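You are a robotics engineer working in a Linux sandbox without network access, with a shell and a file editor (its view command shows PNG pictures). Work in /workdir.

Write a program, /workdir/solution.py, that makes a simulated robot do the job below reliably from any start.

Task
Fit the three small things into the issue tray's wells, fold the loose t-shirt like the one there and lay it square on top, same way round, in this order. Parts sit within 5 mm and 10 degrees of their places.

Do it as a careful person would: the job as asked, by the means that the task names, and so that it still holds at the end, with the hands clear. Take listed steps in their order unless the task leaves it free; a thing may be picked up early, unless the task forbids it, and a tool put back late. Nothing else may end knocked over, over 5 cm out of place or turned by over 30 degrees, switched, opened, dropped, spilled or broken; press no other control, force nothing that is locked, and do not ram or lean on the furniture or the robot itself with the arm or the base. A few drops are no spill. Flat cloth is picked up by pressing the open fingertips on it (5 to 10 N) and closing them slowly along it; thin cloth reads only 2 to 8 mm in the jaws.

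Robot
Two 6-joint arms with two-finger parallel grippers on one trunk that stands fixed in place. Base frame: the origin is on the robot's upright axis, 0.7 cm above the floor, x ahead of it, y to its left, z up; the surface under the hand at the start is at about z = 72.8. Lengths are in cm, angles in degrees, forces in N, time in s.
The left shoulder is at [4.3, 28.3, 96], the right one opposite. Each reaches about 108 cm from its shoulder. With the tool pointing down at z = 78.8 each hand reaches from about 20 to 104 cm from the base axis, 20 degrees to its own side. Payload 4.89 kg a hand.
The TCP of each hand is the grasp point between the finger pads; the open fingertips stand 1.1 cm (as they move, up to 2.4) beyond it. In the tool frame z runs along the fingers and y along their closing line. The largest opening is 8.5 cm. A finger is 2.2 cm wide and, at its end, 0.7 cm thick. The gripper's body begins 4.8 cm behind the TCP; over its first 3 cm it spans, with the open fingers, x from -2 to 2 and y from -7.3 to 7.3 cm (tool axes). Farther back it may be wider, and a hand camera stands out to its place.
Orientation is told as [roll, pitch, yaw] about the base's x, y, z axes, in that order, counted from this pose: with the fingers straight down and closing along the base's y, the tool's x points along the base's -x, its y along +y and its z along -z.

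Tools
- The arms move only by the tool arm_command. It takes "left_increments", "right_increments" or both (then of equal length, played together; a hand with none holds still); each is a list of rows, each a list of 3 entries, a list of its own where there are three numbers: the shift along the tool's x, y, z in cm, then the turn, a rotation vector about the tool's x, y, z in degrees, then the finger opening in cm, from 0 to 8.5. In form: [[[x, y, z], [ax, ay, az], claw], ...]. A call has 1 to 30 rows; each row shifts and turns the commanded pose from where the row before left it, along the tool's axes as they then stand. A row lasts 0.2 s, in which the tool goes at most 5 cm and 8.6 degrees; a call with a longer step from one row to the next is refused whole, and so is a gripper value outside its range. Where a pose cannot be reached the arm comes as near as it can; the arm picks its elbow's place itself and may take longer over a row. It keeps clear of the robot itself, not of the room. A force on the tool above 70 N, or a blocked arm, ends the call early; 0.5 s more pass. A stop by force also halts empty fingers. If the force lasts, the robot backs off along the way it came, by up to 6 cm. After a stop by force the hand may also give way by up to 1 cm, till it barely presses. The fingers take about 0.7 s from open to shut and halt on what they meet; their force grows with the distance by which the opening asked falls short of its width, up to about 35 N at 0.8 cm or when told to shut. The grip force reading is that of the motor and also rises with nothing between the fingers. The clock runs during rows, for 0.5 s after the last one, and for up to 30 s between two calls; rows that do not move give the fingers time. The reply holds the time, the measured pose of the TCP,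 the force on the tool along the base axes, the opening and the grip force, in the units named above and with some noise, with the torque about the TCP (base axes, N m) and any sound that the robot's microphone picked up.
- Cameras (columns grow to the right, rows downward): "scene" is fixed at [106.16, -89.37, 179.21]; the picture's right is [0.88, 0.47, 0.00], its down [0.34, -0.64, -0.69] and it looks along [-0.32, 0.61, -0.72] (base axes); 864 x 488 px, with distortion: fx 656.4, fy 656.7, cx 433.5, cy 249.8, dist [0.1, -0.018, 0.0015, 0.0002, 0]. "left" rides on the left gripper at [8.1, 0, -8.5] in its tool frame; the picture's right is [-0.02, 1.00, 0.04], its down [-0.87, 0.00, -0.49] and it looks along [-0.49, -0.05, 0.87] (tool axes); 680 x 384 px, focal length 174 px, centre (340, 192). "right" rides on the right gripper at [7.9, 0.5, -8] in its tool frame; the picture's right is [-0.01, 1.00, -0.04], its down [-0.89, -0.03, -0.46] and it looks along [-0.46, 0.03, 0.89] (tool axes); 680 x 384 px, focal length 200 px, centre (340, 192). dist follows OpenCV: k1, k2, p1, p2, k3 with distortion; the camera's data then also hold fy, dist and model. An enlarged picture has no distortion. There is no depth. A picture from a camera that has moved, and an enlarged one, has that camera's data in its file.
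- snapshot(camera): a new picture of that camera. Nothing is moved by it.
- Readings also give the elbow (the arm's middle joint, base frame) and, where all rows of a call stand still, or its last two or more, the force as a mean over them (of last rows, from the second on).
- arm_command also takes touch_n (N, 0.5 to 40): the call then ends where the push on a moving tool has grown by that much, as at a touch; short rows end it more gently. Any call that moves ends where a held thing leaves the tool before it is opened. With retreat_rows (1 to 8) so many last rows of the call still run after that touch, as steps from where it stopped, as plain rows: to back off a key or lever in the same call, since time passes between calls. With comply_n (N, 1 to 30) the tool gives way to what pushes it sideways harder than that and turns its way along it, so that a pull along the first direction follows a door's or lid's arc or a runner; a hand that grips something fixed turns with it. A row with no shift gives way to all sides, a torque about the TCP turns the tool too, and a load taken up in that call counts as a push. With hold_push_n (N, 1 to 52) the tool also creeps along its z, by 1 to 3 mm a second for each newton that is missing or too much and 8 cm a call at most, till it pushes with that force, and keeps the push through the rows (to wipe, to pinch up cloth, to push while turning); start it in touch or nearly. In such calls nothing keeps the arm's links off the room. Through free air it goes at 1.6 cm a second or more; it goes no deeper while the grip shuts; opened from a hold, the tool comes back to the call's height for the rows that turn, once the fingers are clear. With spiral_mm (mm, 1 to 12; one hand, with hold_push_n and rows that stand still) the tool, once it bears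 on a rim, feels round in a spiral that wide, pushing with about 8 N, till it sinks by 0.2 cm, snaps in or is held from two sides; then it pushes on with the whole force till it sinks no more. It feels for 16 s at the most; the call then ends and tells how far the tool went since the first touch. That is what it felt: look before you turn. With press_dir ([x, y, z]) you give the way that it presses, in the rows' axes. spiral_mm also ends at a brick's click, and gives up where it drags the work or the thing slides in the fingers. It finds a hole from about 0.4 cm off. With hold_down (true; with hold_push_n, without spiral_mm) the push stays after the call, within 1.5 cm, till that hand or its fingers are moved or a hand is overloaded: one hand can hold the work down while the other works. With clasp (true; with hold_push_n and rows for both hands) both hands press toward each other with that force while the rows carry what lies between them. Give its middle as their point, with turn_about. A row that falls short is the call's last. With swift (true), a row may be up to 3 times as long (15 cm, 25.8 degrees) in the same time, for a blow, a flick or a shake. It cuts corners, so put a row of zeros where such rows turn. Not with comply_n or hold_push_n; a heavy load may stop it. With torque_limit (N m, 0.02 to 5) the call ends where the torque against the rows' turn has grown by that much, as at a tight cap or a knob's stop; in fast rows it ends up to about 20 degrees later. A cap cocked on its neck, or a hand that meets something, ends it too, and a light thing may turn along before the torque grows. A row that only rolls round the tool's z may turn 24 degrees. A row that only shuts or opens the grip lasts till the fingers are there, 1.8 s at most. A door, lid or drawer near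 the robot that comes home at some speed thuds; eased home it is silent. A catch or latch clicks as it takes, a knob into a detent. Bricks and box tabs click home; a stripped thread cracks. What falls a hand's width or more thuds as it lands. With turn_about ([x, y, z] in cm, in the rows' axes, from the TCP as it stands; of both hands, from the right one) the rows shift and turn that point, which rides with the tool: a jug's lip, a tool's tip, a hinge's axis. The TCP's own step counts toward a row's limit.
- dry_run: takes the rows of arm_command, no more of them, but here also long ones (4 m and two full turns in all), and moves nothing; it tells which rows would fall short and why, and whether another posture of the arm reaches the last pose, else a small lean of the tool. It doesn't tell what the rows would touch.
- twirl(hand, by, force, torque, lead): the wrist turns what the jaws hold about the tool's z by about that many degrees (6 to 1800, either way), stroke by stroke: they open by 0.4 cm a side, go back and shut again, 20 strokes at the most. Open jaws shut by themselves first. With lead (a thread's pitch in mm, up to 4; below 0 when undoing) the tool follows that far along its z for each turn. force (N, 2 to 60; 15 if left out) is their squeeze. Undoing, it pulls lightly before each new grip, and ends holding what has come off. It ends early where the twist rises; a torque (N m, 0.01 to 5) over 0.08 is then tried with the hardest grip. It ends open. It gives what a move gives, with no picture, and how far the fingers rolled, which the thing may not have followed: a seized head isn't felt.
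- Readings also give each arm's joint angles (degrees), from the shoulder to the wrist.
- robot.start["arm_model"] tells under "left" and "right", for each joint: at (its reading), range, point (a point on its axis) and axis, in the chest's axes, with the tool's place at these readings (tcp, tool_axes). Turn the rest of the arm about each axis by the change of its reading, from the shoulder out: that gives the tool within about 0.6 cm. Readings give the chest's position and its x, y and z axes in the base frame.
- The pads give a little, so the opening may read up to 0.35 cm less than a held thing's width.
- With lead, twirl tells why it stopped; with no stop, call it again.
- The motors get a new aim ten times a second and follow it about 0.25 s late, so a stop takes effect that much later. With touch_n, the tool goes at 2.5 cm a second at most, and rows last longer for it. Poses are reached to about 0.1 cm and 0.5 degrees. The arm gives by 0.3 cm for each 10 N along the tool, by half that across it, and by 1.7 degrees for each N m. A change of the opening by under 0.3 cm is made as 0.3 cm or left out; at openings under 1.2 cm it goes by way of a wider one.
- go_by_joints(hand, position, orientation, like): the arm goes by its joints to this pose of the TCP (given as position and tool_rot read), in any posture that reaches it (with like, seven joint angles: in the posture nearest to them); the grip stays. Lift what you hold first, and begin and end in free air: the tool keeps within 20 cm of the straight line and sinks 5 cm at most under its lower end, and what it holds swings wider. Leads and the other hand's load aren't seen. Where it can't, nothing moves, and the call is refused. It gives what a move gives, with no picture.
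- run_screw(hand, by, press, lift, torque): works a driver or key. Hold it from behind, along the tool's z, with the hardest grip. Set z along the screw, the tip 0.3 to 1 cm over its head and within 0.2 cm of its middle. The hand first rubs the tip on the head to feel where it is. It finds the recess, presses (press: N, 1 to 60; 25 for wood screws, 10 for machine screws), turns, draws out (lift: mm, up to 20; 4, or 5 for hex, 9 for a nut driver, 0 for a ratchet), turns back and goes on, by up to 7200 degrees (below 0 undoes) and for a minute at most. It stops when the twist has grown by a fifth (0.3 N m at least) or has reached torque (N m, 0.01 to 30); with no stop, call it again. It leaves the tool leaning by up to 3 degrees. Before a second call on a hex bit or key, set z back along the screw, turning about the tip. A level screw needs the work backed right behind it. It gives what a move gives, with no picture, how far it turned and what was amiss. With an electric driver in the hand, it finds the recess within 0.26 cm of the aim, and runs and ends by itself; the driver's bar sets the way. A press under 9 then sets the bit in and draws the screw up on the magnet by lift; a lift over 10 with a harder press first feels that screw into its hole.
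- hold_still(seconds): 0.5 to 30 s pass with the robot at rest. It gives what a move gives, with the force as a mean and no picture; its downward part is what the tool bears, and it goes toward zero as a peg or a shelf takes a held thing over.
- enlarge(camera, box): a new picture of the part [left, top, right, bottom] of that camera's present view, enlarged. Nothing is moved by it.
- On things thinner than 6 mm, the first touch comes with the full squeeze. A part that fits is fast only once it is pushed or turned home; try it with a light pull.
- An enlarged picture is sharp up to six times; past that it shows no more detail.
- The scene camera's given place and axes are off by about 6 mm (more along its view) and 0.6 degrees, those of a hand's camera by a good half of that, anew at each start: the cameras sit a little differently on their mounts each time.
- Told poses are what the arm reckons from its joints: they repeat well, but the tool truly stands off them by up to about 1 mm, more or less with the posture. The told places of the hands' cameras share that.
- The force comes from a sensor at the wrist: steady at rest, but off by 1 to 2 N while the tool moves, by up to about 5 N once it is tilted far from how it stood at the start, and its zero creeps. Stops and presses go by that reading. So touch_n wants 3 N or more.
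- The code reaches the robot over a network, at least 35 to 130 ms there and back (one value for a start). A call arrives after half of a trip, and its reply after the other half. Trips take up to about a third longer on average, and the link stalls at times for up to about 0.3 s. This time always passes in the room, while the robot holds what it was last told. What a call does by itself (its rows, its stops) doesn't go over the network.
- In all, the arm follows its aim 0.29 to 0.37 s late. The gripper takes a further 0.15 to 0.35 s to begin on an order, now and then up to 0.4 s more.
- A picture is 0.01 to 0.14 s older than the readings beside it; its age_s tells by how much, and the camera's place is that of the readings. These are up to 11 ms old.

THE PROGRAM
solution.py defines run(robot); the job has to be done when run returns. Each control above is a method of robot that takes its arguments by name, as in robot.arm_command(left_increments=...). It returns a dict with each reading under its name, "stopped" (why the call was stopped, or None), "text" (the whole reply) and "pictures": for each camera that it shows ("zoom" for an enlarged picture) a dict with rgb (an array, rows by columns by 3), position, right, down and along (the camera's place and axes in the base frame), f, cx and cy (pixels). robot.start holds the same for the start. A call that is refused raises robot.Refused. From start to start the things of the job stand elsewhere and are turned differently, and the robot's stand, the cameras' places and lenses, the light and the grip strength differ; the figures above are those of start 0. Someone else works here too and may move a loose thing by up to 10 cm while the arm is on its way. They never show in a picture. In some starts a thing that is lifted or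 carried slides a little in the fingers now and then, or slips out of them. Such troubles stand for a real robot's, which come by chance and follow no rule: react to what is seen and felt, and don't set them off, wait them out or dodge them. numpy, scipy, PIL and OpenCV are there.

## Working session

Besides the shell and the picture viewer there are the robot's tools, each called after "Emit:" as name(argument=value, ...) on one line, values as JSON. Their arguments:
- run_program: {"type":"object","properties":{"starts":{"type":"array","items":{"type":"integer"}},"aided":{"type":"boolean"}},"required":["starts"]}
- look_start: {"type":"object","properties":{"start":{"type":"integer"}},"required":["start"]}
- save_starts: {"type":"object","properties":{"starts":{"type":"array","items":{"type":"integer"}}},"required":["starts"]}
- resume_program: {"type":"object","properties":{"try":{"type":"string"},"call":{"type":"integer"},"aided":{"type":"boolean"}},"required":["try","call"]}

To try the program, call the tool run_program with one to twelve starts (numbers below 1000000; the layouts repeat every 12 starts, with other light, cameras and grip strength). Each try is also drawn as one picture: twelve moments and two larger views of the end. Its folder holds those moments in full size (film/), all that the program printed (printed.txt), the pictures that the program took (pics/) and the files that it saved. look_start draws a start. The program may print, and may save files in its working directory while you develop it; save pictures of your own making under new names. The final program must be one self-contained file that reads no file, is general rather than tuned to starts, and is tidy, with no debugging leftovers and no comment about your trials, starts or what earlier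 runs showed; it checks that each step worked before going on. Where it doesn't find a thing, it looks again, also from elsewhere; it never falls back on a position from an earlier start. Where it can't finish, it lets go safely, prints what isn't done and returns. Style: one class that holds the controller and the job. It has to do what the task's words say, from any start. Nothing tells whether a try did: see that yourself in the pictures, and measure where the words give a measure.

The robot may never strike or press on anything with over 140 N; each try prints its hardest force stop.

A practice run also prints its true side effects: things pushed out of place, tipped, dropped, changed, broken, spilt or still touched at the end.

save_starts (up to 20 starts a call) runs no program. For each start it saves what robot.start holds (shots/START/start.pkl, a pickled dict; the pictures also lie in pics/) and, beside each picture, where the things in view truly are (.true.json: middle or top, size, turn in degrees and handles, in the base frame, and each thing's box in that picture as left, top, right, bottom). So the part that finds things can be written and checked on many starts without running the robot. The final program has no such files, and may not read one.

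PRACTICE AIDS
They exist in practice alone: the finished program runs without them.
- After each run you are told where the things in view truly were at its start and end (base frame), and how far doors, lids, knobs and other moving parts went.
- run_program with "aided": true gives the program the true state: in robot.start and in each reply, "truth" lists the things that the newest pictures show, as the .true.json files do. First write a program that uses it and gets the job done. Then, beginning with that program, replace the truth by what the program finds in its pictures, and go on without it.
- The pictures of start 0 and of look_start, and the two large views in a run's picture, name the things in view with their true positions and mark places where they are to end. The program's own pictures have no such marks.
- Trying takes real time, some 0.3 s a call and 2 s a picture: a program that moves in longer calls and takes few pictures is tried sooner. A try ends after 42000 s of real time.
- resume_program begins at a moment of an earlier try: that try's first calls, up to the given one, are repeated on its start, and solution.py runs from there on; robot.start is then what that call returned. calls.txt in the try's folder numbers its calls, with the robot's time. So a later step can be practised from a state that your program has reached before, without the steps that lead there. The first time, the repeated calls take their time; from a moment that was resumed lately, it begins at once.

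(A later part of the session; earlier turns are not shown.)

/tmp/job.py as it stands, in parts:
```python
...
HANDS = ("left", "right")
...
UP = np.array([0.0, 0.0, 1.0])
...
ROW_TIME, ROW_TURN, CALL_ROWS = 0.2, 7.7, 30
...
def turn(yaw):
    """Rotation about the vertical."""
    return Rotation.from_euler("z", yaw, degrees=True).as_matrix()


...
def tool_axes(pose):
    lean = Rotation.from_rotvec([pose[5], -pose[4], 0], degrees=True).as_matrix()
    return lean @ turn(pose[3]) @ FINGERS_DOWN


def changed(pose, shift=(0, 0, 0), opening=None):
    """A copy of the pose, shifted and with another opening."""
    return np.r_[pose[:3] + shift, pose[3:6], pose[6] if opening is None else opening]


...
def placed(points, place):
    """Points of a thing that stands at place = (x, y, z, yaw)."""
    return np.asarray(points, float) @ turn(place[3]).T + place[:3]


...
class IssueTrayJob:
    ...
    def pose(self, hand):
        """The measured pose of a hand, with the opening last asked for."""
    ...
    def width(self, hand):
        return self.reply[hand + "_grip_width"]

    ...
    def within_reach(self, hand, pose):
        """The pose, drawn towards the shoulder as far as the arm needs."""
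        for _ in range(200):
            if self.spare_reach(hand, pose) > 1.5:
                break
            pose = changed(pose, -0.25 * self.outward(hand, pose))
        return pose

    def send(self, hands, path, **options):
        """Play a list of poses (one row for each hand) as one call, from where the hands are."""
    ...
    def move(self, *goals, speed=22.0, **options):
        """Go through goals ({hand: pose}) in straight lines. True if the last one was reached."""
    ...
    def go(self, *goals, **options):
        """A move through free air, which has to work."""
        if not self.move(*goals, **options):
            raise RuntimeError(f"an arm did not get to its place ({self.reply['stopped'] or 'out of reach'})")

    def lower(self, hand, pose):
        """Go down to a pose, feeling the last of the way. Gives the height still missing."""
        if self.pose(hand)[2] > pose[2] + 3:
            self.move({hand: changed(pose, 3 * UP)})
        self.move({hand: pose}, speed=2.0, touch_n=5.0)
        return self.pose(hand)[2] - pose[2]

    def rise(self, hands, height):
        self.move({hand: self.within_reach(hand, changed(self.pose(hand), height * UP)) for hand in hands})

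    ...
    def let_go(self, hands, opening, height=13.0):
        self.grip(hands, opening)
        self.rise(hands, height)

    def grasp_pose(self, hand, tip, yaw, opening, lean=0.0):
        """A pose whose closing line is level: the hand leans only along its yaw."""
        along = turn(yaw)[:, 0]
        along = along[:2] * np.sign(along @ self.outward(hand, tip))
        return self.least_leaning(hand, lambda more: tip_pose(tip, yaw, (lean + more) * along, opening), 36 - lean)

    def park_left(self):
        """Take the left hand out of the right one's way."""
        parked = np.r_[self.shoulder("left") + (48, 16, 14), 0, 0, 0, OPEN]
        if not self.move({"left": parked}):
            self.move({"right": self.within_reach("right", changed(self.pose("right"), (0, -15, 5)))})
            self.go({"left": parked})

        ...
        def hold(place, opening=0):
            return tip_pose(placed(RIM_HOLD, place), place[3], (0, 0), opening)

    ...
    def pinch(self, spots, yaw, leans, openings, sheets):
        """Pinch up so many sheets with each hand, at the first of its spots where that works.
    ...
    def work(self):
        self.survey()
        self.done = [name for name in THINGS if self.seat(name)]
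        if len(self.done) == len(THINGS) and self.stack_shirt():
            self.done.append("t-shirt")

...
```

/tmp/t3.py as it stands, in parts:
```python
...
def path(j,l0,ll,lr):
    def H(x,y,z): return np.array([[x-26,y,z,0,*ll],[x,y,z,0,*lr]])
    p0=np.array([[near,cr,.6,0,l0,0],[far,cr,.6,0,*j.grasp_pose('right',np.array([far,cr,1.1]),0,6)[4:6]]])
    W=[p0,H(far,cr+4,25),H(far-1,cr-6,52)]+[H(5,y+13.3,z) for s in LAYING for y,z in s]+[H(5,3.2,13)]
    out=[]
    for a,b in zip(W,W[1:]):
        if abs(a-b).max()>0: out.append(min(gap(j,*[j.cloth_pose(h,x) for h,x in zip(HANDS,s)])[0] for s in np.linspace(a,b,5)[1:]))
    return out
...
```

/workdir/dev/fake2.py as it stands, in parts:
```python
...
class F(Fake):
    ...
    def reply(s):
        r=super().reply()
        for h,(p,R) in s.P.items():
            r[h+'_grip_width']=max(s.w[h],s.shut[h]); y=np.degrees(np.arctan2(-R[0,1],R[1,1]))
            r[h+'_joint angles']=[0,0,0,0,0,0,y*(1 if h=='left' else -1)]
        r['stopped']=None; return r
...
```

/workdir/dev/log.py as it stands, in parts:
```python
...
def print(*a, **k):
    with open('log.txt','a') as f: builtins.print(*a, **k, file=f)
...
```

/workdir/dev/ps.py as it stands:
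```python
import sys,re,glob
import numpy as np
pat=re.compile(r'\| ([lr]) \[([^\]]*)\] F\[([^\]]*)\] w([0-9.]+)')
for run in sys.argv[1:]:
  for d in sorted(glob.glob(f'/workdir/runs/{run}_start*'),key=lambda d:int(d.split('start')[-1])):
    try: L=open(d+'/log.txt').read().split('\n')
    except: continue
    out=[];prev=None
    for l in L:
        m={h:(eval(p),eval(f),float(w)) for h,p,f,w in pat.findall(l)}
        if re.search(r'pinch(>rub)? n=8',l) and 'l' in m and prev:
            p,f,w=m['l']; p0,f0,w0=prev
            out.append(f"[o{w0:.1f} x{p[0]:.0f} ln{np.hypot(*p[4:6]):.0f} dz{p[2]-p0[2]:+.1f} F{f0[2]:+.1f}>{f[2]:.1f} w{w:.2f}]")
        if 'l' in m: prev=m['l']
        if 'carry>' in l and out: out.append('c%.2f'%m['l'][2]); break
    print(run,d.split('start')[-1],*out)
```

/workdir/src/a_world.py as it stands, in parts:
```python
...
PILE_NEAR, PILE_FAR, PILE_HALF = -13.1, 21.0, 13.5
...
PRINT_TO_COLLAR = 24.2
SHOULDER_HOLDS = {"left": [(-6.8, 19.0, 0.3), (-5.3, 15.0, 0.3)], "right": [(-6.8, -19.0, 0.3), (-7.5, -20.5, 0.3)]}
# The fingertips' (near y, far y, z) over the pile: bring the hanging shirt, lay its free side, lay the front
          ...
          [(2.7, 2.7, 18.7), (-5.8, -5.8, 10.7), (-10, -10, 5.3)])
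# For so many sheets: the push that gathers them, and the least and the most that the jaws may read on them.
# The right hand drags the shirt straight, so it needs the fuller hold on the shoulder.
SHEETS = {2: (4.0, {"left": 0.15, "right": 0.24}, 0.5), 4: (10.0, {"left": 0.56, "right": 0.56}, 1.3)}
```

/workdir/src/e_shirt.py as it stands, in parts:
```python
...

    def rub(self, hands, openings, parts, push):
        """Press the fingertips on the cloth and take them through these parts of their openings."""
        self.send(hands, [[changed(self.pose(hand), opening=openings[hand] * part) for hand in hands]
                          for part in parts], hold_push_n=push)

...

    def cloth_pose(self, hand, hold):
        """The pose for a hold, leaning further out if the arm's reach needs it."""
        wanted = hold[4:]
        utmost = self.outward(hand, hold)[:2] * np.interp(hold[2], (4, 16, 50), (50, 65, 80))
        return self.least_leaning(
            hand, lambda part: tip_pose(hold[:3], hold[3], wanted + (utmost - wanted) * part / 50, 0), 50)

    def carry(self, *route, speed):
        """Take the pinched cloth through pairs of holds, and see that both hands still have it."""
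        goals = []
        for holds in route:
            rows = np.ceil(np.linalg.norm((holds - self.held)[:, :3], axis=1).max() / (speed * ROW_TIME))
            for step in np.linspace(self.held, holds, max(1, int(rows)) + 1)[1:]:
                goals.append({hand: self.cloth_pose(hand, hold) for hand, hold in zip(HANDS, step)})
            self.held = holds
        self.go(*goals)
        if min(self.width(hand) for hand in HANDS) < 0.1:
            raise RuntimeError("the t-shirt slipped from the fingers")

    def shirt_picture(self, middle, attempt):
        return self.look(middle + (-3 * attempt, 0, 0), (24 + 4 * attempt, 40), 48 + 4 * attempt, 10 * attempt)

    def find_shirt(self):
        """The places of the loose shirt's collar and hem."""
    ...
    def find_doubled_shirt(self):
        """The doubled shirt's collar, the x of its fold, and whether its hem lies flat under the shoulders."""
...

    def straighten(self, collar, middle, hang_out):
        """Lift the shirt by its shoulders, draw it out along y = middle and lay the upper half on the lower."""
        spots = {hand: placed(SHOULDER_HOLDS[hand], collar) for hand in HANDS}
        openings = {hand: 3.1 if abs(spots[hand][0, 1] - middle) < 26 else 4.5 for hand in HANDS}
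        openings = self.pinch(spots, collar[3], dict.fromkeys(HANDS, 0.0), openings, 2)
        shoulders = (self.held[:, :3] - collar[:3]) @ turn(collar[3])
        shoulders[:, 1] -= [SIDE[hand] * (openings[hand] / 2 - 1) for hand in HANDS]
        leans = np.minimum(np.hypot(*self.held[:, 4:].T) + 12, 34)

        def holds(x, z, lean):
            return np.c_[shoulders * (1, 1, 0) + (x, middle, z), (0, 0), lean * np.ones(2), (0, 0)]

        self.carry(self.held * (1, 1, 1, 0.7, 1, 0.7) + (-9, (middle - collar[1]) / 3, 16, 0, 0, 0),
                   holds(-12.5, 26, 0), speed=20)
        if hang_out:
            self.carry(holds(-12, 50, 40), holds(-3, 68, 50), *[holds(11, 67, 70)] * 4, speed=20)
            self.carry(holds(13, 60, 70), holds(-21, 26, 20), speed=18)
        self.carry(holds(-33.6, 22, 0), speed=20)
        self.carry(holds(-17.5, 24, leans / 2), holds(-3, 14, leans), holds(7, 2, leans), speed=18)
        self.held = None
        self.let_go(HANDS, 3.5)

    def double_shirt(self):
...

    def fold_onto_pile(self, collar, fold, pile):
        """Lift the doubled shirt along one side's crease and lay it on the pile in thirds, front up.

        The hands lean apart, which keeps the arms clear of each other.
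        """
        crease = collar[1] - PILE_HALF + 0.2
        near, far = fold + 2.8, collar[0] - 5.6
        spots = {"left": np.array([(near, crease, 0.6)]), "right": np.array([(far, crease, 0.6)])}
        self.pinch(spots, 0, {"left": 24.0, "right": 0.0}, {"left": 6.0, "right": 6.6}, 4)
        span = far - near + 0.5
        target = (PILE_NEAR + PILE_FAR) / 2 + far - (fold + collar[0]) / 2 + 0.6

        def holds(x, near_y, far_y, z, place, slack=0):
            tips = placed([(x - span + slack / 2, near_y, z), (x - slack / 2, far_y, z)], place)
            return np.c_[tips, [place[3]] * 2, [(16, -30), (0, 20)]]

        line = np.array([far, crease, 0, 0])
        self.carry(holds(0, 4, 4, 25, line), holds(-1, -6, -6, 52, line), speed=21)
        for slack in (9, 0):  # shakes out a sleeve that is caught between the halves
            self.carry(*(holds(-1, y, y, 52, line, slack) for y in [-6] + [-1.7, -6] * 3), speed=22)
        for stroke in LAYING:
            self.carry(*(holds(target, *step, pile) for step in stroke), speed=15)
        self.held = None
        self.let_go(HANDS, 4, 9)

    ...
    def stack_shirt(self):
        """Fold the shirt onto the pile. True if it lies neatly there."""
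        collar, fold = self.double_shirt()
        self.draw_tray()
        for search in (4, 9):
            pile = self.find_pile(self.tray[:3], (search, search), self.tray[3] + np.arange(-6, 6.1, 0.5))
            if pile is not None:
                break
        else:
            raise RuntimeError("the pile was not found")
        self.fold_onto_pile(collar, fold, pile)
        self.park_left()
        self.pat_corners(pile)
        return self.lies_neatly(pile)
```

```bash
cd /workdir && ls -la --time-style=full-iso dev/*.py | awk '{print $6,substr($7,1,5),$5,$9}' | sort | head -50; grep -n "push" dev/[ce][0-9].py | cut -c1-220 | head -40; ls runs | sed 's/_start.*//' | uniq -c | tr '\n' ' '
```

```text
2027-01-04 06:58 1481 dev/e1.py
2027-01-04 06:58 1999 dev/util.py
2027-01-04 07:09 216 dev/e2.py
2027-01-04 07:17 2475 dev/e3.py
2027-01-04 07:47 2500 dev/sheet.py
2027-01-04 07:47 861 dev/lg.py
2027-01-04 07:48 2333 dev/cv.py
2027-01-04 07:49 10279 dev/base.py
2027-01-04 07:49 2075 dev/fake.py
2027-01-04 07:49 5679 dev/e4.py
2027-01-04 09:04 8736 dev/e5.py
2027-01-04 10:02 3373 dev/e6.py
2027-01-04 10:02 4155 dev/k3.py
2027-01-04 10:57 964 dev/c1.py
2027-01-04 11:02 1510 dev/lab.py
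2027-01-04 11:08 335 dev/ed.py
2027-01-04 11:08 545 dev/c2.py
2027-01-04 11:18 1015 dev/refit.py
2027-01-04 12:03 699 dev/cl.py
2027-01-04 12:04 790 dev/sc.py
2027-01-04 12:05 635 dev/c3.py
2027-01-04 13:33 1203 dev/c4.py
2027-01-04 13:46 518 dev/z.py
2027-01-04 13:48 1500 dev/hm.py
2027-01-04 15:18 1627 dev/arms.py
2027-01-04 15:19 914 dev/sm.py
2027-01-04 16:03 808 dev/co.py
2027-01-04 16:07 1776 dev/c6.py
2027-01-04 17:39 691 dev/lay.py
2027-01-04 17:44 1807 dev/rs.py
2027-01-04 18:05 394 dev/tz.py
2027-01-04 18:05 501 dev/tl.py
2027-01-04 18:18 3813 dev/log.py
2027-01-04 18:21 179 dev/c5.py
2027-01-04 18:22 2328 dev/fake2.py
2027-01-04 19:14 712 dev/sl.py
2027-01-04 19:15 963 dev/r1.py
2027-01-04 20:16 865 dev/r2.py
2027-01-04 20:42 463 dev/cm.py
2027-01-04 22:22 1714 dev/fin.py
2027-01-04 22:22 43998 dev/v031.py
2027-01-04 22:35 1092 dev/r3.py
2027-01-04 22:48 1485 dev/chk.py
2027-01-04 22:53 45052 dev/v034.py
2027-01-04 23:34 933 dev/h1.py
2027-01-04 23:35 1219 dev/r4.py
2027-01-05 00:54 791 dev/ps.py
dev/c4.py:6:    x,w,push=CFG[START%12]; H=['left']
dev/c4.py:13:        s.send(H,[[changed(s.pose('left'),opening=w*f)] for f in np.r_[1,1,1,np.linspace(1,0,5)]],hold_push_n=float(push))
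dev/c4.py:14:        print('RES',k,x,w,push,round(lean),s.width('left'))
dev/c4.py:16:        s.send(H,[[changed(s.pose('left'),opening=w*f)] for f in np.linspace(0,1,5)[1:]],hold_push_n=4.0)
dev/e1.py:15:    c.move({'left': (None,)}, rows=4, hold_push_n=7, tag='push')
dev/e1.py:16:    c.move({'left': (None,None,0)}, rows=10, hold_push_n=7, tag='close')
dev/e4.py:4:     49:dict(mode='direct',w3=8,push3=10,tens=1.0,deep=1),34:dict(mode='two',w3=6,w4=6,in4=4,ridge=1)}
dev/e4.py:57:        c.pinch({'right':(um,vm,0)},w,6,top=0.6,push=V.get('push3',7)); c.snap('right')
dev/e5.py:1:VAR={38:dict(m='A',h=26,vl=59,fix='press'),3:dict(m='A',h=22,vl=61,fix='pinch'),12:dict(m='A',h=30,vl=57,fix='push',blend=20),
dev/e5.py:2:     24:dict(m='A',h=30,vl=58,fast=1,fix='press',zr=8),31:dict(m='A',h=26,vl=59,nostop=1,over=12,fix='pinch',blend=20),39:dict(m='A',h=18,vl=62,fix='push',zl=5),
dev/e5.py:5:     49:dict(m='A',h=28,vl=58,nostop=1,nat=40,fix='push',w3=4.5),34:dict(m='B',h=27,drag='edge',nat=40)}
dev/e5.py:95:            c.play({'right':[(p,R,8.5)]*8+[(p+c.v*dv*.75*k/6,R,8.5) for k in range(1,7)]},'slide',hold_push_n=5,press_dir=[float(x) for x in R.T@-UP]); c.let_go(['right'],w=8.5)
dev/e5.py:109:        sweep(c,V,[(-10.5,vc+r,1.3,1.3,-90,nat)],r,10); c.see('pushed')
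dev/e6.py:2:     43:dict(wl=3,push=5,a=26,sh=(-14,13),turn=-10),45:dict(wl=2.5,w=7,deep=1,tens=1),58:dict(wl=3.5,a=22,push=5,tens=1),16:dict(wl=3,a=24,deep=1,inn=4),
dev/e6.py:3:     49:dict(wl=2.5,push=9,w=5,deep=3),34:dict(wl=2,a=22,sh=(-14,13),inn=4,w=7)}
dev/e6.py:9:    w={'left':V['wl'],'right':4.5}; c.pinch(pts,w,4,V.get('push',7))
      1 002       1 003       6 004       8 007      12 008      12 009      12 010      12 011      12 012      12 013      12 014      12 015      12 016      12 017      12 018      12 019      12 020       1 021       1 022      12 023       1 024       1 025       1 026       1 027       1 028       1 029      12 030      12 031       1 032       1 033      12 034       1 035       1 036      12 037 
```

```bash
cd /workdir && cat dev/c4.py; for d in $(grep -l '^RES' runs/*/log.txt); do echo $d $(grep '^RES' $d | awk '{print "["$3,$4,$5,"ln"$6,"w"$7"]"}'); done; python3 dev/ps.py 017 018 019 020 023
```

```text
CFG={0:(-6.3,2.5,7),1:(-6.3,3.1,7),2:(-6.3,3.7,7),3:(-6.3,4.3,7),4:(-7.3,2.5,7),5:(-7.3,3.1,7),6:(-7.3,3.7,7),7:(-7.3,4.3,7),
     8:(-6.3,3.1,4),9:(-6.3,3.7,4),10:(-7.3,3.1,4),11:(-7.3,3.7,4)}
def work(s):
    s.survey(); collar,hem=s.find_shirt()
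    s.go({'right':np.r_[-10,10,35,0,0,0,OPEN]})
    x,w,push=CFG[START%12]; H=['left']
    for k,(dx,y) in enumerate([(0,19),(0,19),(1.7,15)]):
        p=s.grasp_pose('left',placed((x+dx,y,0.8),collar),collar[3],w); lean=np.hypot(*p[4:6])
        p=s.grasp_pose('left',placed((x+dx+1.1*min(1,lean/12),y,0.8),collar),collar[3],w)
        s.go({'left':s.within_reach('left',changed(p,6*UP))})
        if k==0: s.robot.enlarge(camera='left',box=[220,90,460,300])
        s.go({'left':p})
        s.send(H,[[changed(s.pose('left'),opening=w*f)] for f in np.r_[1,1,1,np.linspace(1,0,5)]],hold_push_n=float(push))
        print('RES',k,x,w,push,round(lean),s.width('left'))
        s.robot.enlarge(camera='left',box=[220,90,460,300])
        s.send(H,[[changed(s.pose('left'),opening=w*f)] for f in np.linspace(0,1,5)[1:]],hold_push_n=4.0)
        s.rise(H,6)
        s.robot.enlarge(camera='left',box=[220,90,460,300])
Dev.work=work
Dev.tidy_up=lambda s:None
runs/016_start0/log.txt [-6.3 2.5 7 ln24 w0.2] [-6.3 2.5 7 ln24 w0.33] [-6.3 2.5 7 ln26 w0.59]
runs/016_start1/log.txt [-6.3 3.1 7 ln15 w0.24] [-6.3 3.1 7 ln15 w0.27] [-6.3 3.1 7 ln16 w0.27]
runs/016_start10/log.txt [-7.3 3.1 4 ln18 w0.28] [-7.3 3.1 4 ln18 w0.28] [-7.3 3.1 4 ln20 w0.28]
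runs/016_start11/log.txt [-7.3 3.7 4 ln7 w0.31] [-7.3 3.7 4 ln7 w0.36] [-7.3 3.7 4 ln9 w0.89]
runs/016_start2/log.txt [-6.3 3.7 7 ln28 w0.41] [-6.3 3.7 7 ln28 w0.41] [-6.3 3.7 7 ln30 w0.36]
runs/016_start3/log.txt [-6.3 4.3 7 ln24 w0.48] [-6.3 4.3 7 ln24 w0.64] [-6.3 4.3 7 ln26 w0.67]
runs/016_start4/log.txt [-7.3 2.5 7 ln15 w0.17] [-7.3 2.5 7 ln15 w0.21] [-7.3 2.5 7 ln17 w0.63]
runs/016_start5/log.txt [-7.3 3.1 7 ln26 w0.59] [-7.3 3.1 7 ln26 w0.8] [-7.3 3.1 7 ln28 w0.38]
runs/016_start6/log.txt [-7.3 3.7 7 ln18 w0.48] [-7.3 3.7 7 ln18 w0.64] [-7.3 3.7 7 ln21 w0.64]
runs/016_start7/log.txt [-7.3 4.3 7 ln19 w0.43] [-7.3 4.3 7 ln19 w0.49] [-7.3 4.3 7 ln21 w0.59]
runs/016_start8/log.txt [-6.3 3.1 4 ln24 w0.28] [-6.3 3.1 4 ln24 w0.36] [-6.3 3.1 4 ln26 w0.32]
runs/016_start9/log.txt [-6.3 3.7 4 ln28 w0.24] [-6.3 3.7 4 ln28 w0.36] [-6.3 3.7 4 ln30 w0.8]
017 84 [o3.2 x10 ln27 dz-0.4 F+0.6>3.9 w0.23] c0.23
017 85 [o3.1 x12 ln17 dz-0.4 F-0.6>4.3 w0.35] c0.33
017 86 [o3.1 x12 ln30 dz-0.3 F+0.6>4.6 w0.29] c0.29
017 87 [o3.1 x12 ln27 dz-0.3 F+0.0>4.5 w0.29] c0.29
017 88 [o3.2 x12 ln19 dz-0.5 F+0.0>4.0 w0.32] c0.32
017 89 [o3.1 x12 ln30 dz-0.5 F+0.0>3.3 w0.33] c0.33
017 90 [o3.1 x12 ln24 dz-0.3 F+1.2>4.5 w0.31] c0.29
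017 91 [o3.1 x12 ln23 dz-0.2 F+0.3>3.6 w0.33] c0.33
017 92 [o3.2 x12 ln26 dz-0.3 F-0.1>3.9 w0.32] c0.32
017 93 [o3.1 x12 ln30 dz-0.5 F-0.2>3.7 w0.29] c0.29
017 94 [o3.1 x12 ln21 dz-0.3 F+0.9>4.3 w0.25] c0.19
017 95 [o3.1 x12 ln10 dz-0.3 F+1.1>4.7 w0.16] c0.16
018 96 [o3.4 x10 ln22 dz-0.6 F+0.9>4.3 w0.23] c0.20
018 97 [o3.4 x11 ln12 dz-0.2 F-0.3>4.0 w0.31] c0.31
018 98 [o3.4 x10 ln25 dz-0.4 F+1.8>3.3 w0.29] c0.29
018 99 [o3.4 x11 ln21 dz-0.3 F-0.1>4.1 w0.65] [o2.9 x11 ln23 dz-0.4 F+0.3>4.3 w0.67] [o2.4 x11 ln21 dz-0.4 F-0.1>4.4 w0.19] [o2.7 x11 ln21 dz-0.4 F-0.3>4.5 w0.19] [o3.0 x11 ln21 dz-0.4 F-0.1>5.1 w0.19] [o3.3 x11 ln21 dz-0.3 F+0.2>5.9 w0.31] c0.31
018 100 [o3.4 x11 ln15 dz-0.4 F-0.2>3.3 w0.31] c0.31
018 101 [o3.4 x10 ln25 dz-0.3 F+1.3>5.0 w0.28] c0.28
018 102 [o3.4 x11 ln19 dz-0.5 F+0.3>3.8 w0.70] [o2.9 x11 ln21 dz-0.5 F+0.3>4.0 w0.37] c0.37
018 103 [o3.4 x11 ln18 dz-0.3 F-0.2>3.2 w0.28] c0.28
018 104 [o3.4 x11 ln21 dz-0.4 F+1.6>4.1 w0.27] c0.27
018 105 [o3.4 x10 ln26 dz-0.6 F-0.7>4.7 w0.32] c0.32
018 106 [o3.4 x11 ln18 dz-0.1 F+0.8>3.8 w0.68] [o2.9 x11 ln20 dz-0.3 F+0.2>3.2 w0.36] c0.36
018 107 [o3.4 x11 ln7 dz-0.2 F+0.1>4.5 w0.41] c0.37
019 108 [o3.1 x12 ln23 dz-0.6 F-1.2>4.5 w0.32] c0.28
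019 109 [o3.1 x11 ln14 dz-0.5 F+0.6>4.1 w0.35] c0.35
019 110 [o3.2 x11 ln27 dz-0.5 F-0.7>4.6 w0.29] c0.29
019 111 [o3.1 x11 ln23 dz-0.4 F+0.6>3.5 w0.20] c0.20
019 112 [o3.1 x11 ln17 dz-0.4 F+1.5>3.5 w0.18] c0.18
019 113 [o3.1 x11 ln27 dz-0.3 F+0.9>4.1 w0.29] c0.29
019 114 [o3.1 x11 ln21 dz-0.4 F+0.7>4.5 w0.35] c0.35
019 115 [o3.1 x11 ln20 dz-0.4 F+0.6>4.2 w0.32] c0.28
019 116 [o3.1 x11 ln23 dz-0.5 F-0.7>5.4 w0.59] [o2.6 x11 ln24 dz-0.6 F-0.1>5.5 w0.55] [o2.1 x11 ln22 dz-0.5 F+0.2>4.9 w0.48] c0.24
019 117 [o3.1 x11 ln27 dz-0.3 F-0.8>5.5 w0.33] c0.29
019 118 [o3.1 x11 ln20 dz-0.4 F+2.1>4.7 w0.17] c0.17
019 119 [o3.1 x12 ln8 dz-0.3 F+0.3>5.1 w0.36] c0.36
020 108 [o3.1 x12 ln23 dz-0.6 F-0.7>5.9 w0.32] c0.32
020 109 [o3.1 x11 ln13 dz-0.4 F+0.6>4.2 w0.35] c0.35
020 110 [o3.1 x11 ln26 dz-0.4 F-0.5>4.4 w0.35] c0.32
020 111 [o3.2 x11 ln23 dz-0.5 F+0.8>3.9 w0.16] c0.16
020 112 [o3.1 x11 ln16 dz-0.2 F+1.7>3.8 w0.18] c0.18
020 113 [o3.1 x11 ln28 dz-0.4 F+0.4>4.0 w0.29] c0.29
020 114 [o3.1 x11 ln21 dz-0.5 F+1.2>3.6 w0.23] c0.23
020 115 [o3.1 x11 ln19 dz-0.4 F+0.0>4.2 w0.63] [o2.6 x11 ln21 dz-0.4 F+0.3>5.6 w0.32] c0.28
020 116 [o3.1 x11 ln23 dz-0.6 F-0.2>6.2 w0.29] c0.24
020 117 [o3.1 x11 ln26 dz-0.4 F-0.5>4.6 w0.29] c0.29
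020 118 [o3.1 x11 ln19 dz-0.5 F+2.4>3.9 w0.28] c0.28
020 119 [o3.2 x11 ln8 dz-0.3 F-0.1>4.2 w0.36] c0.36
023 84 [o3.2 x12 ln22 dz-0.5 F+1.8>3.8 w0.23] c0.20
023 85 [o3.1 x12 ln14 dz-0.4 F-0.5>3.4 w0.33] c0.33
023 89 [o3.1 x11 ln27 dz-0.3 F+0.2>3.9 w0.33] c0.33
023 91 [o3.1 x11 ln19 dz-0.4 F-0.5>4.3 w0.33] c0.33
023 93 [o3.1 x11 ln26 dz-0.4 F+0.1>3.8 w0.31] c0.31
023 108 [o3.1 x12 ln23 dz-0.7 F-0.5>5.0 w0.32] c0.32
023 109 [o3.1 x11 ln13 dz-0.3 F-0.3>4.5 w0.32] c0.32
023 111 [o3.1 x11 ln23 dz-0.4 F+0.9>2.6 w0.23] c0.23
023 113 [o3.1 x11 ln27 dz-0.1 F+1.1>2.1 w1.17] [o2.5 x10 ln29 dz-0.2 F+1.8>3.9 w0.29] c0.24
023 114 [o3.1 x11 ln21 dz-0.5 F+1.3>4.8 w0.20] c0.16
023 115 [o3.1 x12 ln21 dz-0.3 F+0.5>4.4 w0.28] c0.28
023 118 [o3.1 x11 ln19 dz-0.5 F+1.9>3.9 w0.24] c0.24
```

```bash
cd /workdir && cat dev/cl.py | head -20; python3 dev/cl.py 037 h1 | cut -c1-250; grep -h '^PINCH' runs/030_start*/log.txt | grep ' 2$' | cut -c1-150; grep -h '^FIND_SHIRT' runs/037_start{36001,99,120}/log.txt | cut -c1-330
```

```text
import sys; sys.path.insert(0,'/workdir/dev')
from lab import *
run,what=sys.argv[1:3]; only=[int(a) for a in sys.argv[3:]]
ims=[];nm=[]
for d in dirs(run):
    if only and num(d) not in only: continue
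    L=looks(d)
    if what=='h1':
        for p in [p for p in L if 'find_doubled_shirt' in p['who']]: ims.append(top(p,(-12,62,.7),(23,34),5.5,10)); nm.append(num(d))
    if what=='h2':
        for p in [p for p in L if 'lies_neatly' in p['who']][:1]:
            pile=np.r_[p['middle'][:2]-(4,0),0]; p['place']=p['place']-pile
            im=top(p,(4,0,4),(23,19.5),8,50); cv2.rectangle(im,(int(6*8),int(6*8)),(int(33*8),int(40.1*8)),(255,0,0)); ims.append(im); nm.append(num(d))
tile(ims,4,nm)
PINCH [11.41 68.96  0.3 ] [-2.82 33.73  0.3 ] -22.0 {'left': 0.0, 'right': 0.0} {'left': 3.1, 'right': 4.5} 2
PINCH [11.71 68.96  0.3 ] [-2.52 33.73  0.3 ] -22.0 {'left': 0.0, 'right': 0.0} {'left': 3.1, 'right': 4.5} 2
PINCH [12.01 68.96  0.3 ] [-2.22 33.73  0.3 ] -22.0 {'left': 0.0, 'right': 0.0} {'left': 3.1, 'right': 4.5} 2
PINCH [11.71 68.66  0.3 ] [-2.52 33.43  0.3 ] -22.0 {'left': 0.0, 'right': 0.0} {'left': 3.1, 'right': 4.5} 2
PINCH [11.41 69.26  0.3 ] [-2.82 34.03  0.3 ] -22.0 {'left': 0.0, 'right': 0.0} {'left': 3.1, 'right': 4.5} 2
PINCH [11.41 69.26  0.3 ] [-2.82 34.03  0.3 ] -22.0 {'left': 0.0, 'right': 0.0} {'left': 3.1, 'right': 4.5} 2
PINCH [11.41 68.66  0.3 ] [-2.82 33.43  0.3 ] -22.0 {'left': 0.0, 'right': 0.0} {'left': 3.1, 'right': 4.5} 2
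PINCH [12.01 68.96  0.3 ] [-2.22 33.73  0.3 ] -22.0 {'left': 0.0, 'right': 0.0} {'left': 3.1, 'right': 4.5} 2
PINCH [12.01 69.26  0.3 ] [-2.22 34.03  0.3 ] -22.0 {'left': 0.0, 'right': 0.0} {'left': 3.1, 'right': 4.5} 2
PINCH [11.11 68.96  0.3 ] [-3.12 33.73  0.3 ] -22.0 {'left': 0.0, 'right': 0.0} {'left': 3.1, 'right': 4.5} 2
PINCH [13.21 68.66  0.3 ] [-1.02 33.43  0.3 ] -22.0 {'left': 0.0, 'right': 0.0} {'left': 3.1, 'right': 4.5} 2
PINCH [12.01 68.96  0.3 ] [-2.22 33.73  0.3 ] -22.0 {'left': 0.0, 'right': 0.0} {'left': 3.1, 'right': 4.5} 2
FIND_SHIRT (([ 11.2,  48.8,   0. , -22. ]), ([17.5, 61.1,  0. ,  0. ])) tray [0. 0. 0. 0.] true {'oc': [[16.8, 85.9, 0.4], [16.7, 36.1, 0.4], [-16.8, 21.3, 0.6], [10.4, 87.8, 0.5]], 'neck': [9.0, 49.3, 0.8], 'top': 2.4, 'co': [[-19.3, 20.6], [16.7, 36.1], [16.8, 85.9], [-14.3, 85.7]]}
FIND_SHIRT (([ 10.9,  48.8,   0. , -22. ]), ([17.2, 61.1,  0. ,  0. ])) tray [0. 0. 0. 0.] true {'oc': [[17.0, 85.8, 0.2], [16.8, 36.0, 0.2], [-16.8, 21.4, 0.3], [10.7, 87.6, 0.3]], 'neck': [9.2, 49.2, 0.6], 'top': 2.1, 'co': [[-19.3, 20.5], [16.8, 36.0], [17.0, 85.8], [-14.1, 85.6]]}
FIND_SHIRT (([ 11.2,  48.8,   0. , -22. ]), ([17.5, 61.1,  0. ,  0. ])) tray [0. 0. 0. 0.] true {'oc': [[17.0, 85.8, 0.3], [16.8, 36.1, 0.3], [-16.8, 21.3, 0.4], [10.7, 87.7, 0.4]], 'neck': [9.1, 49.3, 0.7], 'top': 2.2, 'co': [[-19.3, 20.6], [16.8, 36.1], [17.0, 85.8], [-14.2, 85.6]]}
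```

```bash
cd /workdir && python3 - <<'EOF'
import re,glob,numpy as np
pat=re.compile(r'\| ([lr]) \[([^\]]*)\] F\[([^\]]*)\] w([0-9.]+)')
R={'l':[],'r':[]}
for run in '017 018 019 020 023 030 037'.split():
  for d in glob.glob(f'/workdir/runs/{run}_start*'):
    hist=[]
    for l in open(d+'/log.txt'):
        m={h:(eval(p),eval(f),float(w)) for h,p,f,w in pat.findall(l)}
        if len(m)==2: hist.append(m)
        if re.search(r'pinch(>rub)? n=8',l):
            for h in 'lr': R[h].append((hist[-3][h][1][2],hist[-2][h][1][2],hist[-1][h][1][2],hist[-2][h][2],hist[-1][h][2],int(run),int(d.split('start')[-1])))
            break
for h in 'lr':
    A=np.array(R[h]); print(h,'std of diff',(A[:,0]-A[:,1]).std(),'mean',(A[:,1]-A[:,0]).mean(),'std zero',A[:,:2].mean(1).std(), 'mean zero',A[:,:2].mean())
    z=A[:,:2].mean(1)
    for lo,hi in((-9,-1),(-1,-.4),(-.4,0),(0,.4),(.4,.8),(.8,1.3),(1.3,9)):
        k=(z>=lo)&(z<hi); print('  ',lo,hi,np.sort(A[k,4]).tolist())
EOF
```

```text
l std of diff 0.4345156555007926 mean 0.16904761904761906 std zero 0.7679171257486973 mean zero 0.19761904761904764
   -9 -1 [0.32, 0.51, 0.59]
   -1 -0.4 [0.29, 0.29, 0.29, 0.31, 0.32, 0.32, 0.32, 0.33, 0.33, 0.35, 0.35, 0.36, 0.56]
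   -0.4 0 [0.27, 0.28, 0.29, 0.31, 0.32, 0.32, 0.33, 0.33, 0.35, 0.35, 0.35, 0.36, 0.36, 0.36, 0.41, 0.52, 0.59, 0.65, 0.68]
   0 0.4 [0.19, 0.2, 0.28, 0.29, 0.29, 0.31, 0.32, 0.32, 0.33, 0.33, 0.36, 0.36, 0.63, 0.65, 0.65]
   0.4 0.8 [0.2, 0.23, 0.23, 0.25, 0.29, 0.29, 0.32, 0.32, 0.35, 0.35, 0.53, 0.68, 0.7]
   0.8 1.3 [0.16, 0.16, 0.17, 0.2, 0.23, 0.23, 0.23, 0.25, 0.27, 0.27, 0.28, 0.29, 0.31, 0.35, 1.17]
   1.3 9 [0.17, 0.18, 0.18, 0.24, 0.28, 0.29]
r std of diff 0.411669007677389 mean 0.12023809523809523 std zero 0.3575290570624867 mean zero 0.24940476190476193
   -9 -1 []
   -1 -0.4 [0.32]
   -0.4 0 [0.28, 0.31, 0.33, 0.33, 0.35, 0.35, 0.35, 0.36, 0.36, 0.36, 0.36, 0.36, 0.37, 0.4, 0.4, 0.4, 0.4, 0.4, 0.4, 0.42, 0.44, 0.45]
   0 0.4 [0.31, 0.31, 0.32, 0.33, 0.33, 0.35, 0.35, 0.35, 0.35, 0.35, 0.35, 0.35, 0.35, 0.35, 0.36, 0.36, 0.36, 0.36, 0.37, 0.38, 0.39, 0.39, 0.4, 0.4, 0.4, 0.43, 0.45, 0.45, 0.47, 0.49, 0.49, 0.97]
   0.4 0.8 [0.27, 0.29, 0.31, 0.31, 0.32, 0.33, 0.33, 0.35, 0.35, 0.35, 0.35, 0.36, 0.36, 0.36, 0.37, 0.37, 0.39, 0.4, 0.4, 0.4, 0.4, 0.41, 0.41, 0.45]
   0.8 1.3 [0.29, 0.32, 0.35, 0.36, 0.44]
   1.3 9 []
```

View /workdir/pics/o.png

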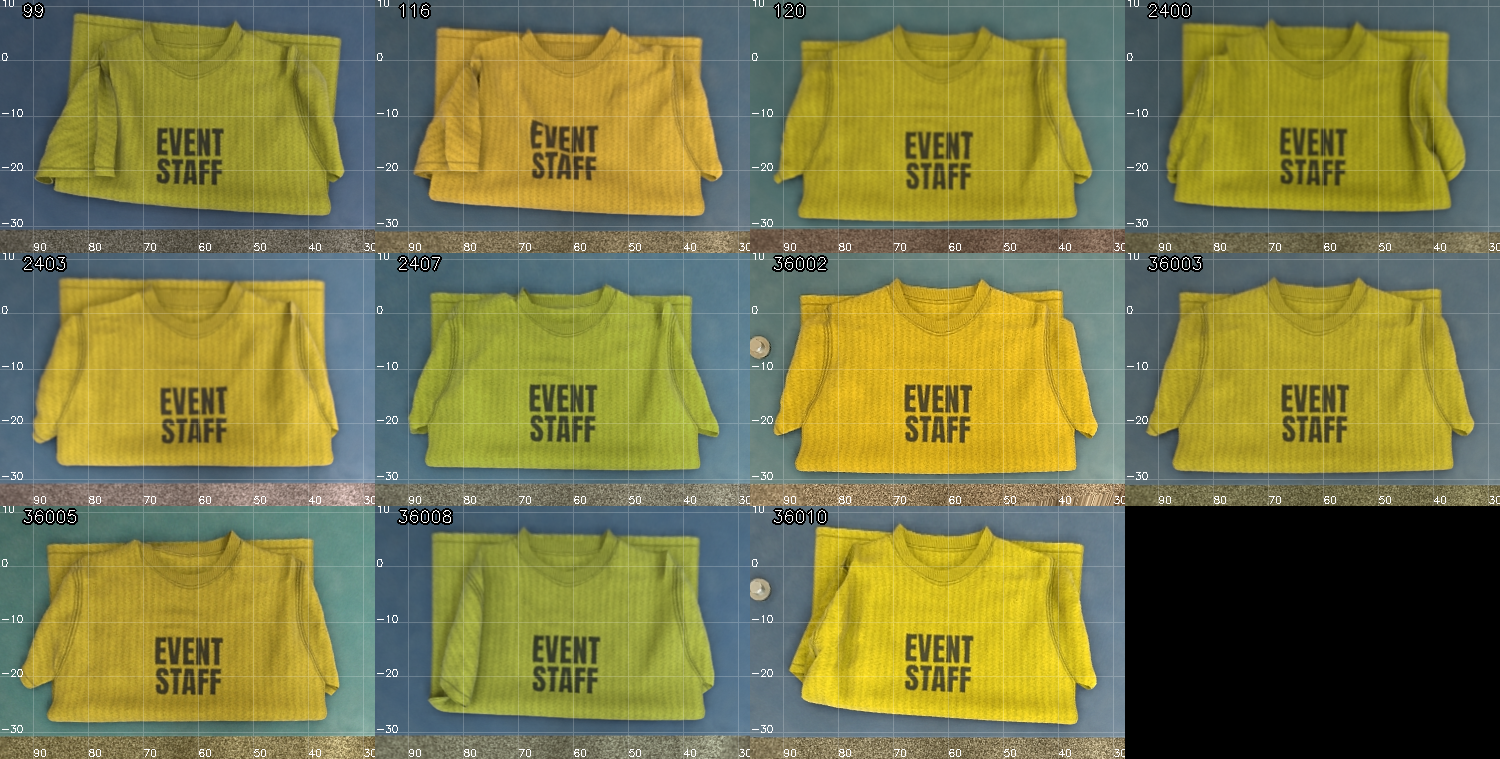

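```bash
cd /workdir && cp -r src /tmp/src037 && cat dev/ed.py && cat dev/fake2.py && python3 - <<'EOF'
import sys; sys.path.insert(0,'/workdir/dev')
p='/workdir/src/e_shirt.py'; s=open(p).read()
a=s.index('    def rub('); b=s.index('    def cloth_pose(')
s=s[:a]+'''    def rub(self, poses, parts, push):
        """Press the fingertips on the cloth and take them through these parts of the poses' openings."""
        self.send(list(poses), [[changed(self.pose(hand), opening=poses[hand][6] * part) for hand in poses]
                                for part in parts], hold_push_n=float(max(1.0, push)))

    def idle_push(self, hands):
        """The push that the wrists read in free air."""
        self.reply = self.robot.hold_still(seconds=1.0)
        return -np.mean([self.reply[hand + "_wrist_force"] @ self.axes @ tool_axes(self.pose(hand))[:, 2]
                         for hand in hands])

    def pinch(self, plans, yaw, push, least, most):
        """Pinch up cloth that reads from least to most in the jaws, at the first spot where that works.

        A hand's plan is (spots, lean, opening). Gives the holds (poses told by the fingertips) and their openings.
        """
        hands, holds, spoilt, wider = list(plans), {}, 0, 0.0
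        for _ in range(7):
            poses = {}
            for hand in hands:
                spots, lean, opening = plans[hand]
                tip = spots[spoilt % len(spots)]
                poses[hand] = self.grasp_pose(hand, tip + 0.5 * UP, yaw, opening + wider, lean)
                holds[hand] = np.r_[tip, poses[hand][3:]]
            self.go({hand: self.within_reach(hand, changed(poses[hand], 6 * UP)) for hand in hands})
            idle = self.idle_push(hands)
            self.go(poses)
            rows = max(5, *(int(np.ceil(pose[6])) for pose in poses.values()))
            self.rub(poses, np.r_[1, 1, 1, np.linspace(1, 0, rows)], idle + push)
            if self.reply["stopped"]:
                self.rub(poses, (0, 0), idle + push)
            hands = [hand for hand in plans if not least <= self.width(hand) <= most]
            if not hands:
                return np.array([holds[hand] for hand in plans])
            too_many = any(self.width(hand) > most for hand in hands)
            self.rub({hand: holds[hand] for hand in hands}, (0.3, 0.6, 0.9, 1.2), idle + 4)  # spreads the ridge again
            self.rise(hands, 4)
            spoilt += too_many
            push += -0.4 if too_many else 0.5
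            wider += -0.3 if too_many else 0.3
        self.let_go(HANDS, 3.0)
        raise RuntimeError("the t-shirt could not be pinched up")

'''+s[b:]
a=s.index('    def carry('); b=s.index('    def shirt_picture(')
s=s[:a]+'''    def lead(self, *route, speed):
        """Take the pinched cloth through pairs of holds. True if both hands got there with it."""
        goals = []
        for holds in route:
            rows = np.ceil(np.linalg.norm((holds - self.held)[:, :3], axis=1).max() / (speed * ROW_TIME))
            for step in np.linspace(self.held, holds, max(1, int(rows)) + 1)[1:]:
                goals.append({hand: self.cloth_pose(hand, hold) for hand, hold in zip(HANDS, step)})
            self.held = holds
        return self.move(*goals) and min(self.width(hand) for hand in HANDS) >= 0.1

    def carry(self, *route, speed):
        """A move with the cloth, which has to work."""
        if not self.lead(*route, speed=speed):
            raise RuntimeError(f"the t-shirt did not come along ({self.reply['stopped'] or 'slipped or out of reach'})")

    def release(self, opening, height=13.0):
        self.held = None
        self.let_go(HANDS, opening, height)
        self.park_left()

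'''+s[b:]
a=s.index('    def straighten('); b=s.index('    def fold_onto_pile(')
s=s[:a]+'''    def pinch_shoulders(self, collar, middle):
        """Pinch up one shoulder and then the other, narrowly where the lower half lies under it."""
        spots = {hand: placed(SHOULDER_HOLDS[hand], collar) for hand in HANDS}
        self.go({"right": self.grasp_pose("right", spots["right"][0] + 7 * UP, collar[3], 4.5)})
        return np.vstack([self.pinch({hand: (spots[hand], 0.0, 3.1 if abs(spots[hand][0, 1] - middle) < 26 else 4.5)},
                                     collar[3], *SHOULDER_PINCH[hand]) for hand in HANDS])

    def straighten(self, collar, middle, hang_out):
        """Lift the shirt by its shoulders, draw it out along y = middle and lay the upper half on the lower.

        If a shoulder slips out as they rise, the other is laid back and the answer is False.
        """
        pinched, gathered = np.hsplit(self.pinch_shoulders(collar, middle), [6])
        shoulders = (pinched[:, :3] - collar[:3]) @ turn(collar[3])
        shoulders[:, 1] -= np.sign(shoulders[:, 1]) * (gathered[:, 0] / 2 - 1)
        leans = np.minimum(np.hypot(*pinched[:, 4:].T) + 12, 34)

        def holds(x, z, lean):
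            return np.c_[shoulders * (1, 1, 0) + (x, middle, z), (0, 0), lean * np.ones(2), (0, 0)]

        self.held = pinched
        if not self.lead(pinched * (1, 1, 1, 0.7, 1, 0.7) + (-9, (middle - collar[1]) / 3, 16, 0, 0, 0),
                         holds(-12.5, 26, 0), speed=20):
            self.go({hand: self.cloth_pose(hand, hold + (0, 0, 2, 0, 0, 0)) for hand, hold in zip(HANDS, pinched)})
            self.release(3.5)
            return False
        if hang_out:
            self.carry(holds(-12, 50, 40), holds(-3, 68, 50), *[holds(11, 67, 70)] * 4, speed=20)
            self.carry(holds(13, 60, 70), holds(-21, 26, 20), speed=18)
        self.carry(holds(-33.6, 22, 0), speed=20)
        self.carry(holds(-17.5, 24, leans / 2), holds(-3, 14, leans), holds(7, 2, leans), speed=18)
        self.release(3.5)
        return True

    def double_shirt(self):
        """Fold the shirt in half, shoulders on hem. Gives the collar's place and the fold's x."""
        for _ in range(3):
            collar, hem = self.find_shirt()
            if self.straighten(collar, hem[1] + 0.5, hang_out=False):
                break
        for repeat in range(3):
            if repeat:
                self.straighten(collar, hem[1] + 0.5, hang_out=True)
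            collar, fold, flat = self.find_doubled_shirt()
            if (flat or repeat) and abs(collar[0] - fold - (PILE_FAR - PILE_NEAR)) < 2.5:
                return collar, fold
        raise RuntimeError("the t-shirt does not lie doubled straight")

'''+s[b:]
old=s[s.index('        spots = {"left": np.array([(near'):s.index('        span = far - near')]
s=s.replace(old,'''        plans = {"left": ([(near, crease, 0.6)], 24.0, 6.0), "right": ([(far, crease, 0.6)], 0.0, 6.6)}
        self.held = self.pinch(plans, 0, *CREASE_PINCH)[:, :6]
''')
s=s.replace('''        self.held = None
        self.let_go(HANDS, 4, 9)
''','''        self.release(4, 9)
''')
s=s.replace('''        self.fold_onto_pile(collar, fold, pile)
        self.park_left()
''','''        self.fold_onto_pile(collar, fold, pile)
''')
open(p,'w').write(s)
p='/workdir/src/a_world.py'; s=open(p).read()
s=s.replace('(-5.3, 15.0, 0.3)','(-8.7, 22.0, 0.3)')
a=s.index('# For so many sheets'); b=s.index('\n',s.index('SHEETS = '))
s=s[:a]+'''# For each pinch: the push that gathers its sheets, and the least and the most that the jaws may read on them.
# The left hand has to leave the lower half lying; the right one drags the shirt straight and needs the fuller hold.
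SHOULDER_PINCH = {"left": (3.1, 0.15, 0.5), "right": (4.2, 0.24, 0.55)}
CREASE_PINCH = (10.0, 0.56, 1.3)'''+s[b:]
open(p,'w').write(s)
EOF
```

```text
def sub(f,*pairs):
    p='/workdir/'+f; s=open(p).read()
    for a,b in zip(pairs[::2],pairs[1::2]):
        assert s.count(a)==1,(f,s.count(a),a); s=s.replace(a,b)
    open(p,'w').write(s)
def between(f,a,b,new):
    p='/workdir/'+f; s=open(p).read(); i=s.index(a); j=s.index(b,i) if b else len(s); open(p,'w').write(s[:i]+new+s[j:])
"""Kinematic stand-in: runs solution.py's cloth part with stubbed sightings, checks row limits and code paths."""
import numpy as np, sys, os, glob, pickle
sys.path.insert(0,'/workdir/dev')
from fake import Fake, Rot, D
import arms
GAPS=[]
class F(Fake):
    def __init__(s,n,readings):
        super().__init__(n); s.shut={'left':.4,'right':.4}; s.readings=list(readings)
    def reply(s):
        r=super().reply()
        for h,(p,R) in s.P.items():
            r[h+'_grip_width']=max(s.w[h],s.shut[h]); y=np.degrees(np.arctan2(-R[0,1],R[1,1]))
            r[h+'_joint angles']=[0,0,0,0,0,0,y*(1 if h=='left' else -1)]
        r['stopped']=None; return r
    def arm_command(s,**k):
        if k.get('hold_push_n') and s.readings: s.shut=dict(zip(('left','right'),s.readings.pop(0)))
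        elif k.get('touch_n'): s.shut['right']=.4
        keys=[x for x in k if x.endswith('_increments')]; assert len(k[keys[0]])<=30
        for i in range(len(k[keys[0]])):
            r=super().arm_command(**{x:k[x][i:i+1] for x in keys})
            JJ.reply=r; g=arms.gap(JJ,JJ.pose('left'),JJ.pose('right')); GAPS.append((round(float(g[0]),1),*g[1:],JJ.pose('left')[:3].round().tolist()))
        return r
n=int(sys.argv[1]); readings=eval(sys.argv[2]) if len(sys.argv)>2 else [(.65,.4),(3,3),(.1,.4),(3,3),(.35,.4),(.35,.4),(.65,.65)]
st=pickle.load(open(sorted(glob.glob(f'/workdir/runs/018_start{96+n%12}/look*.pkl'))[-1],'rb'))['state']; JJ=arms.job(dict(state=st))
d=f'/tmp/fake/x_start{n}'; os.makedirs(d,exist_ok=True); os.chdir(d); open('log.txt','w')
g={}; exec(compile(open('/workdir/solution.py').read(),'/workdir/solution.py','exec'),g); J=g['IssueTrayJob']; A=np.array
OK=[False,True]
def survey(s): s.origin,s.axes=st['origin'],st['axes']; s.park_left()
J.survey=survey; J.seat=lambda s,name:True
def stub(name,f):
    old=getattr(J,name)
    def new(s,*a,**k):
        try: old(s,*a,**k)
        except RuntimeError: pass
        return f(s)
    setattr(J,name,new)
stub('find_shirt',lambda s:(A([11,49,0,-22.]),A([17,61,0,0.])))
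stub('find_doubled_shirt',lambda s:(A([6.1,62,0,0.]),-28.5,OK.pop(0)))
stub('find_tray',lambda s:None); stub('find_pile',lambda s:s.tray.copy())
f=F(n,readings); g['run'](f); print(n,'t',round(f.t,1)); print(min(GAPS)); os.system('grep -A14 CRASH log.txt | tail -8; grep Stopped log.txt')
```

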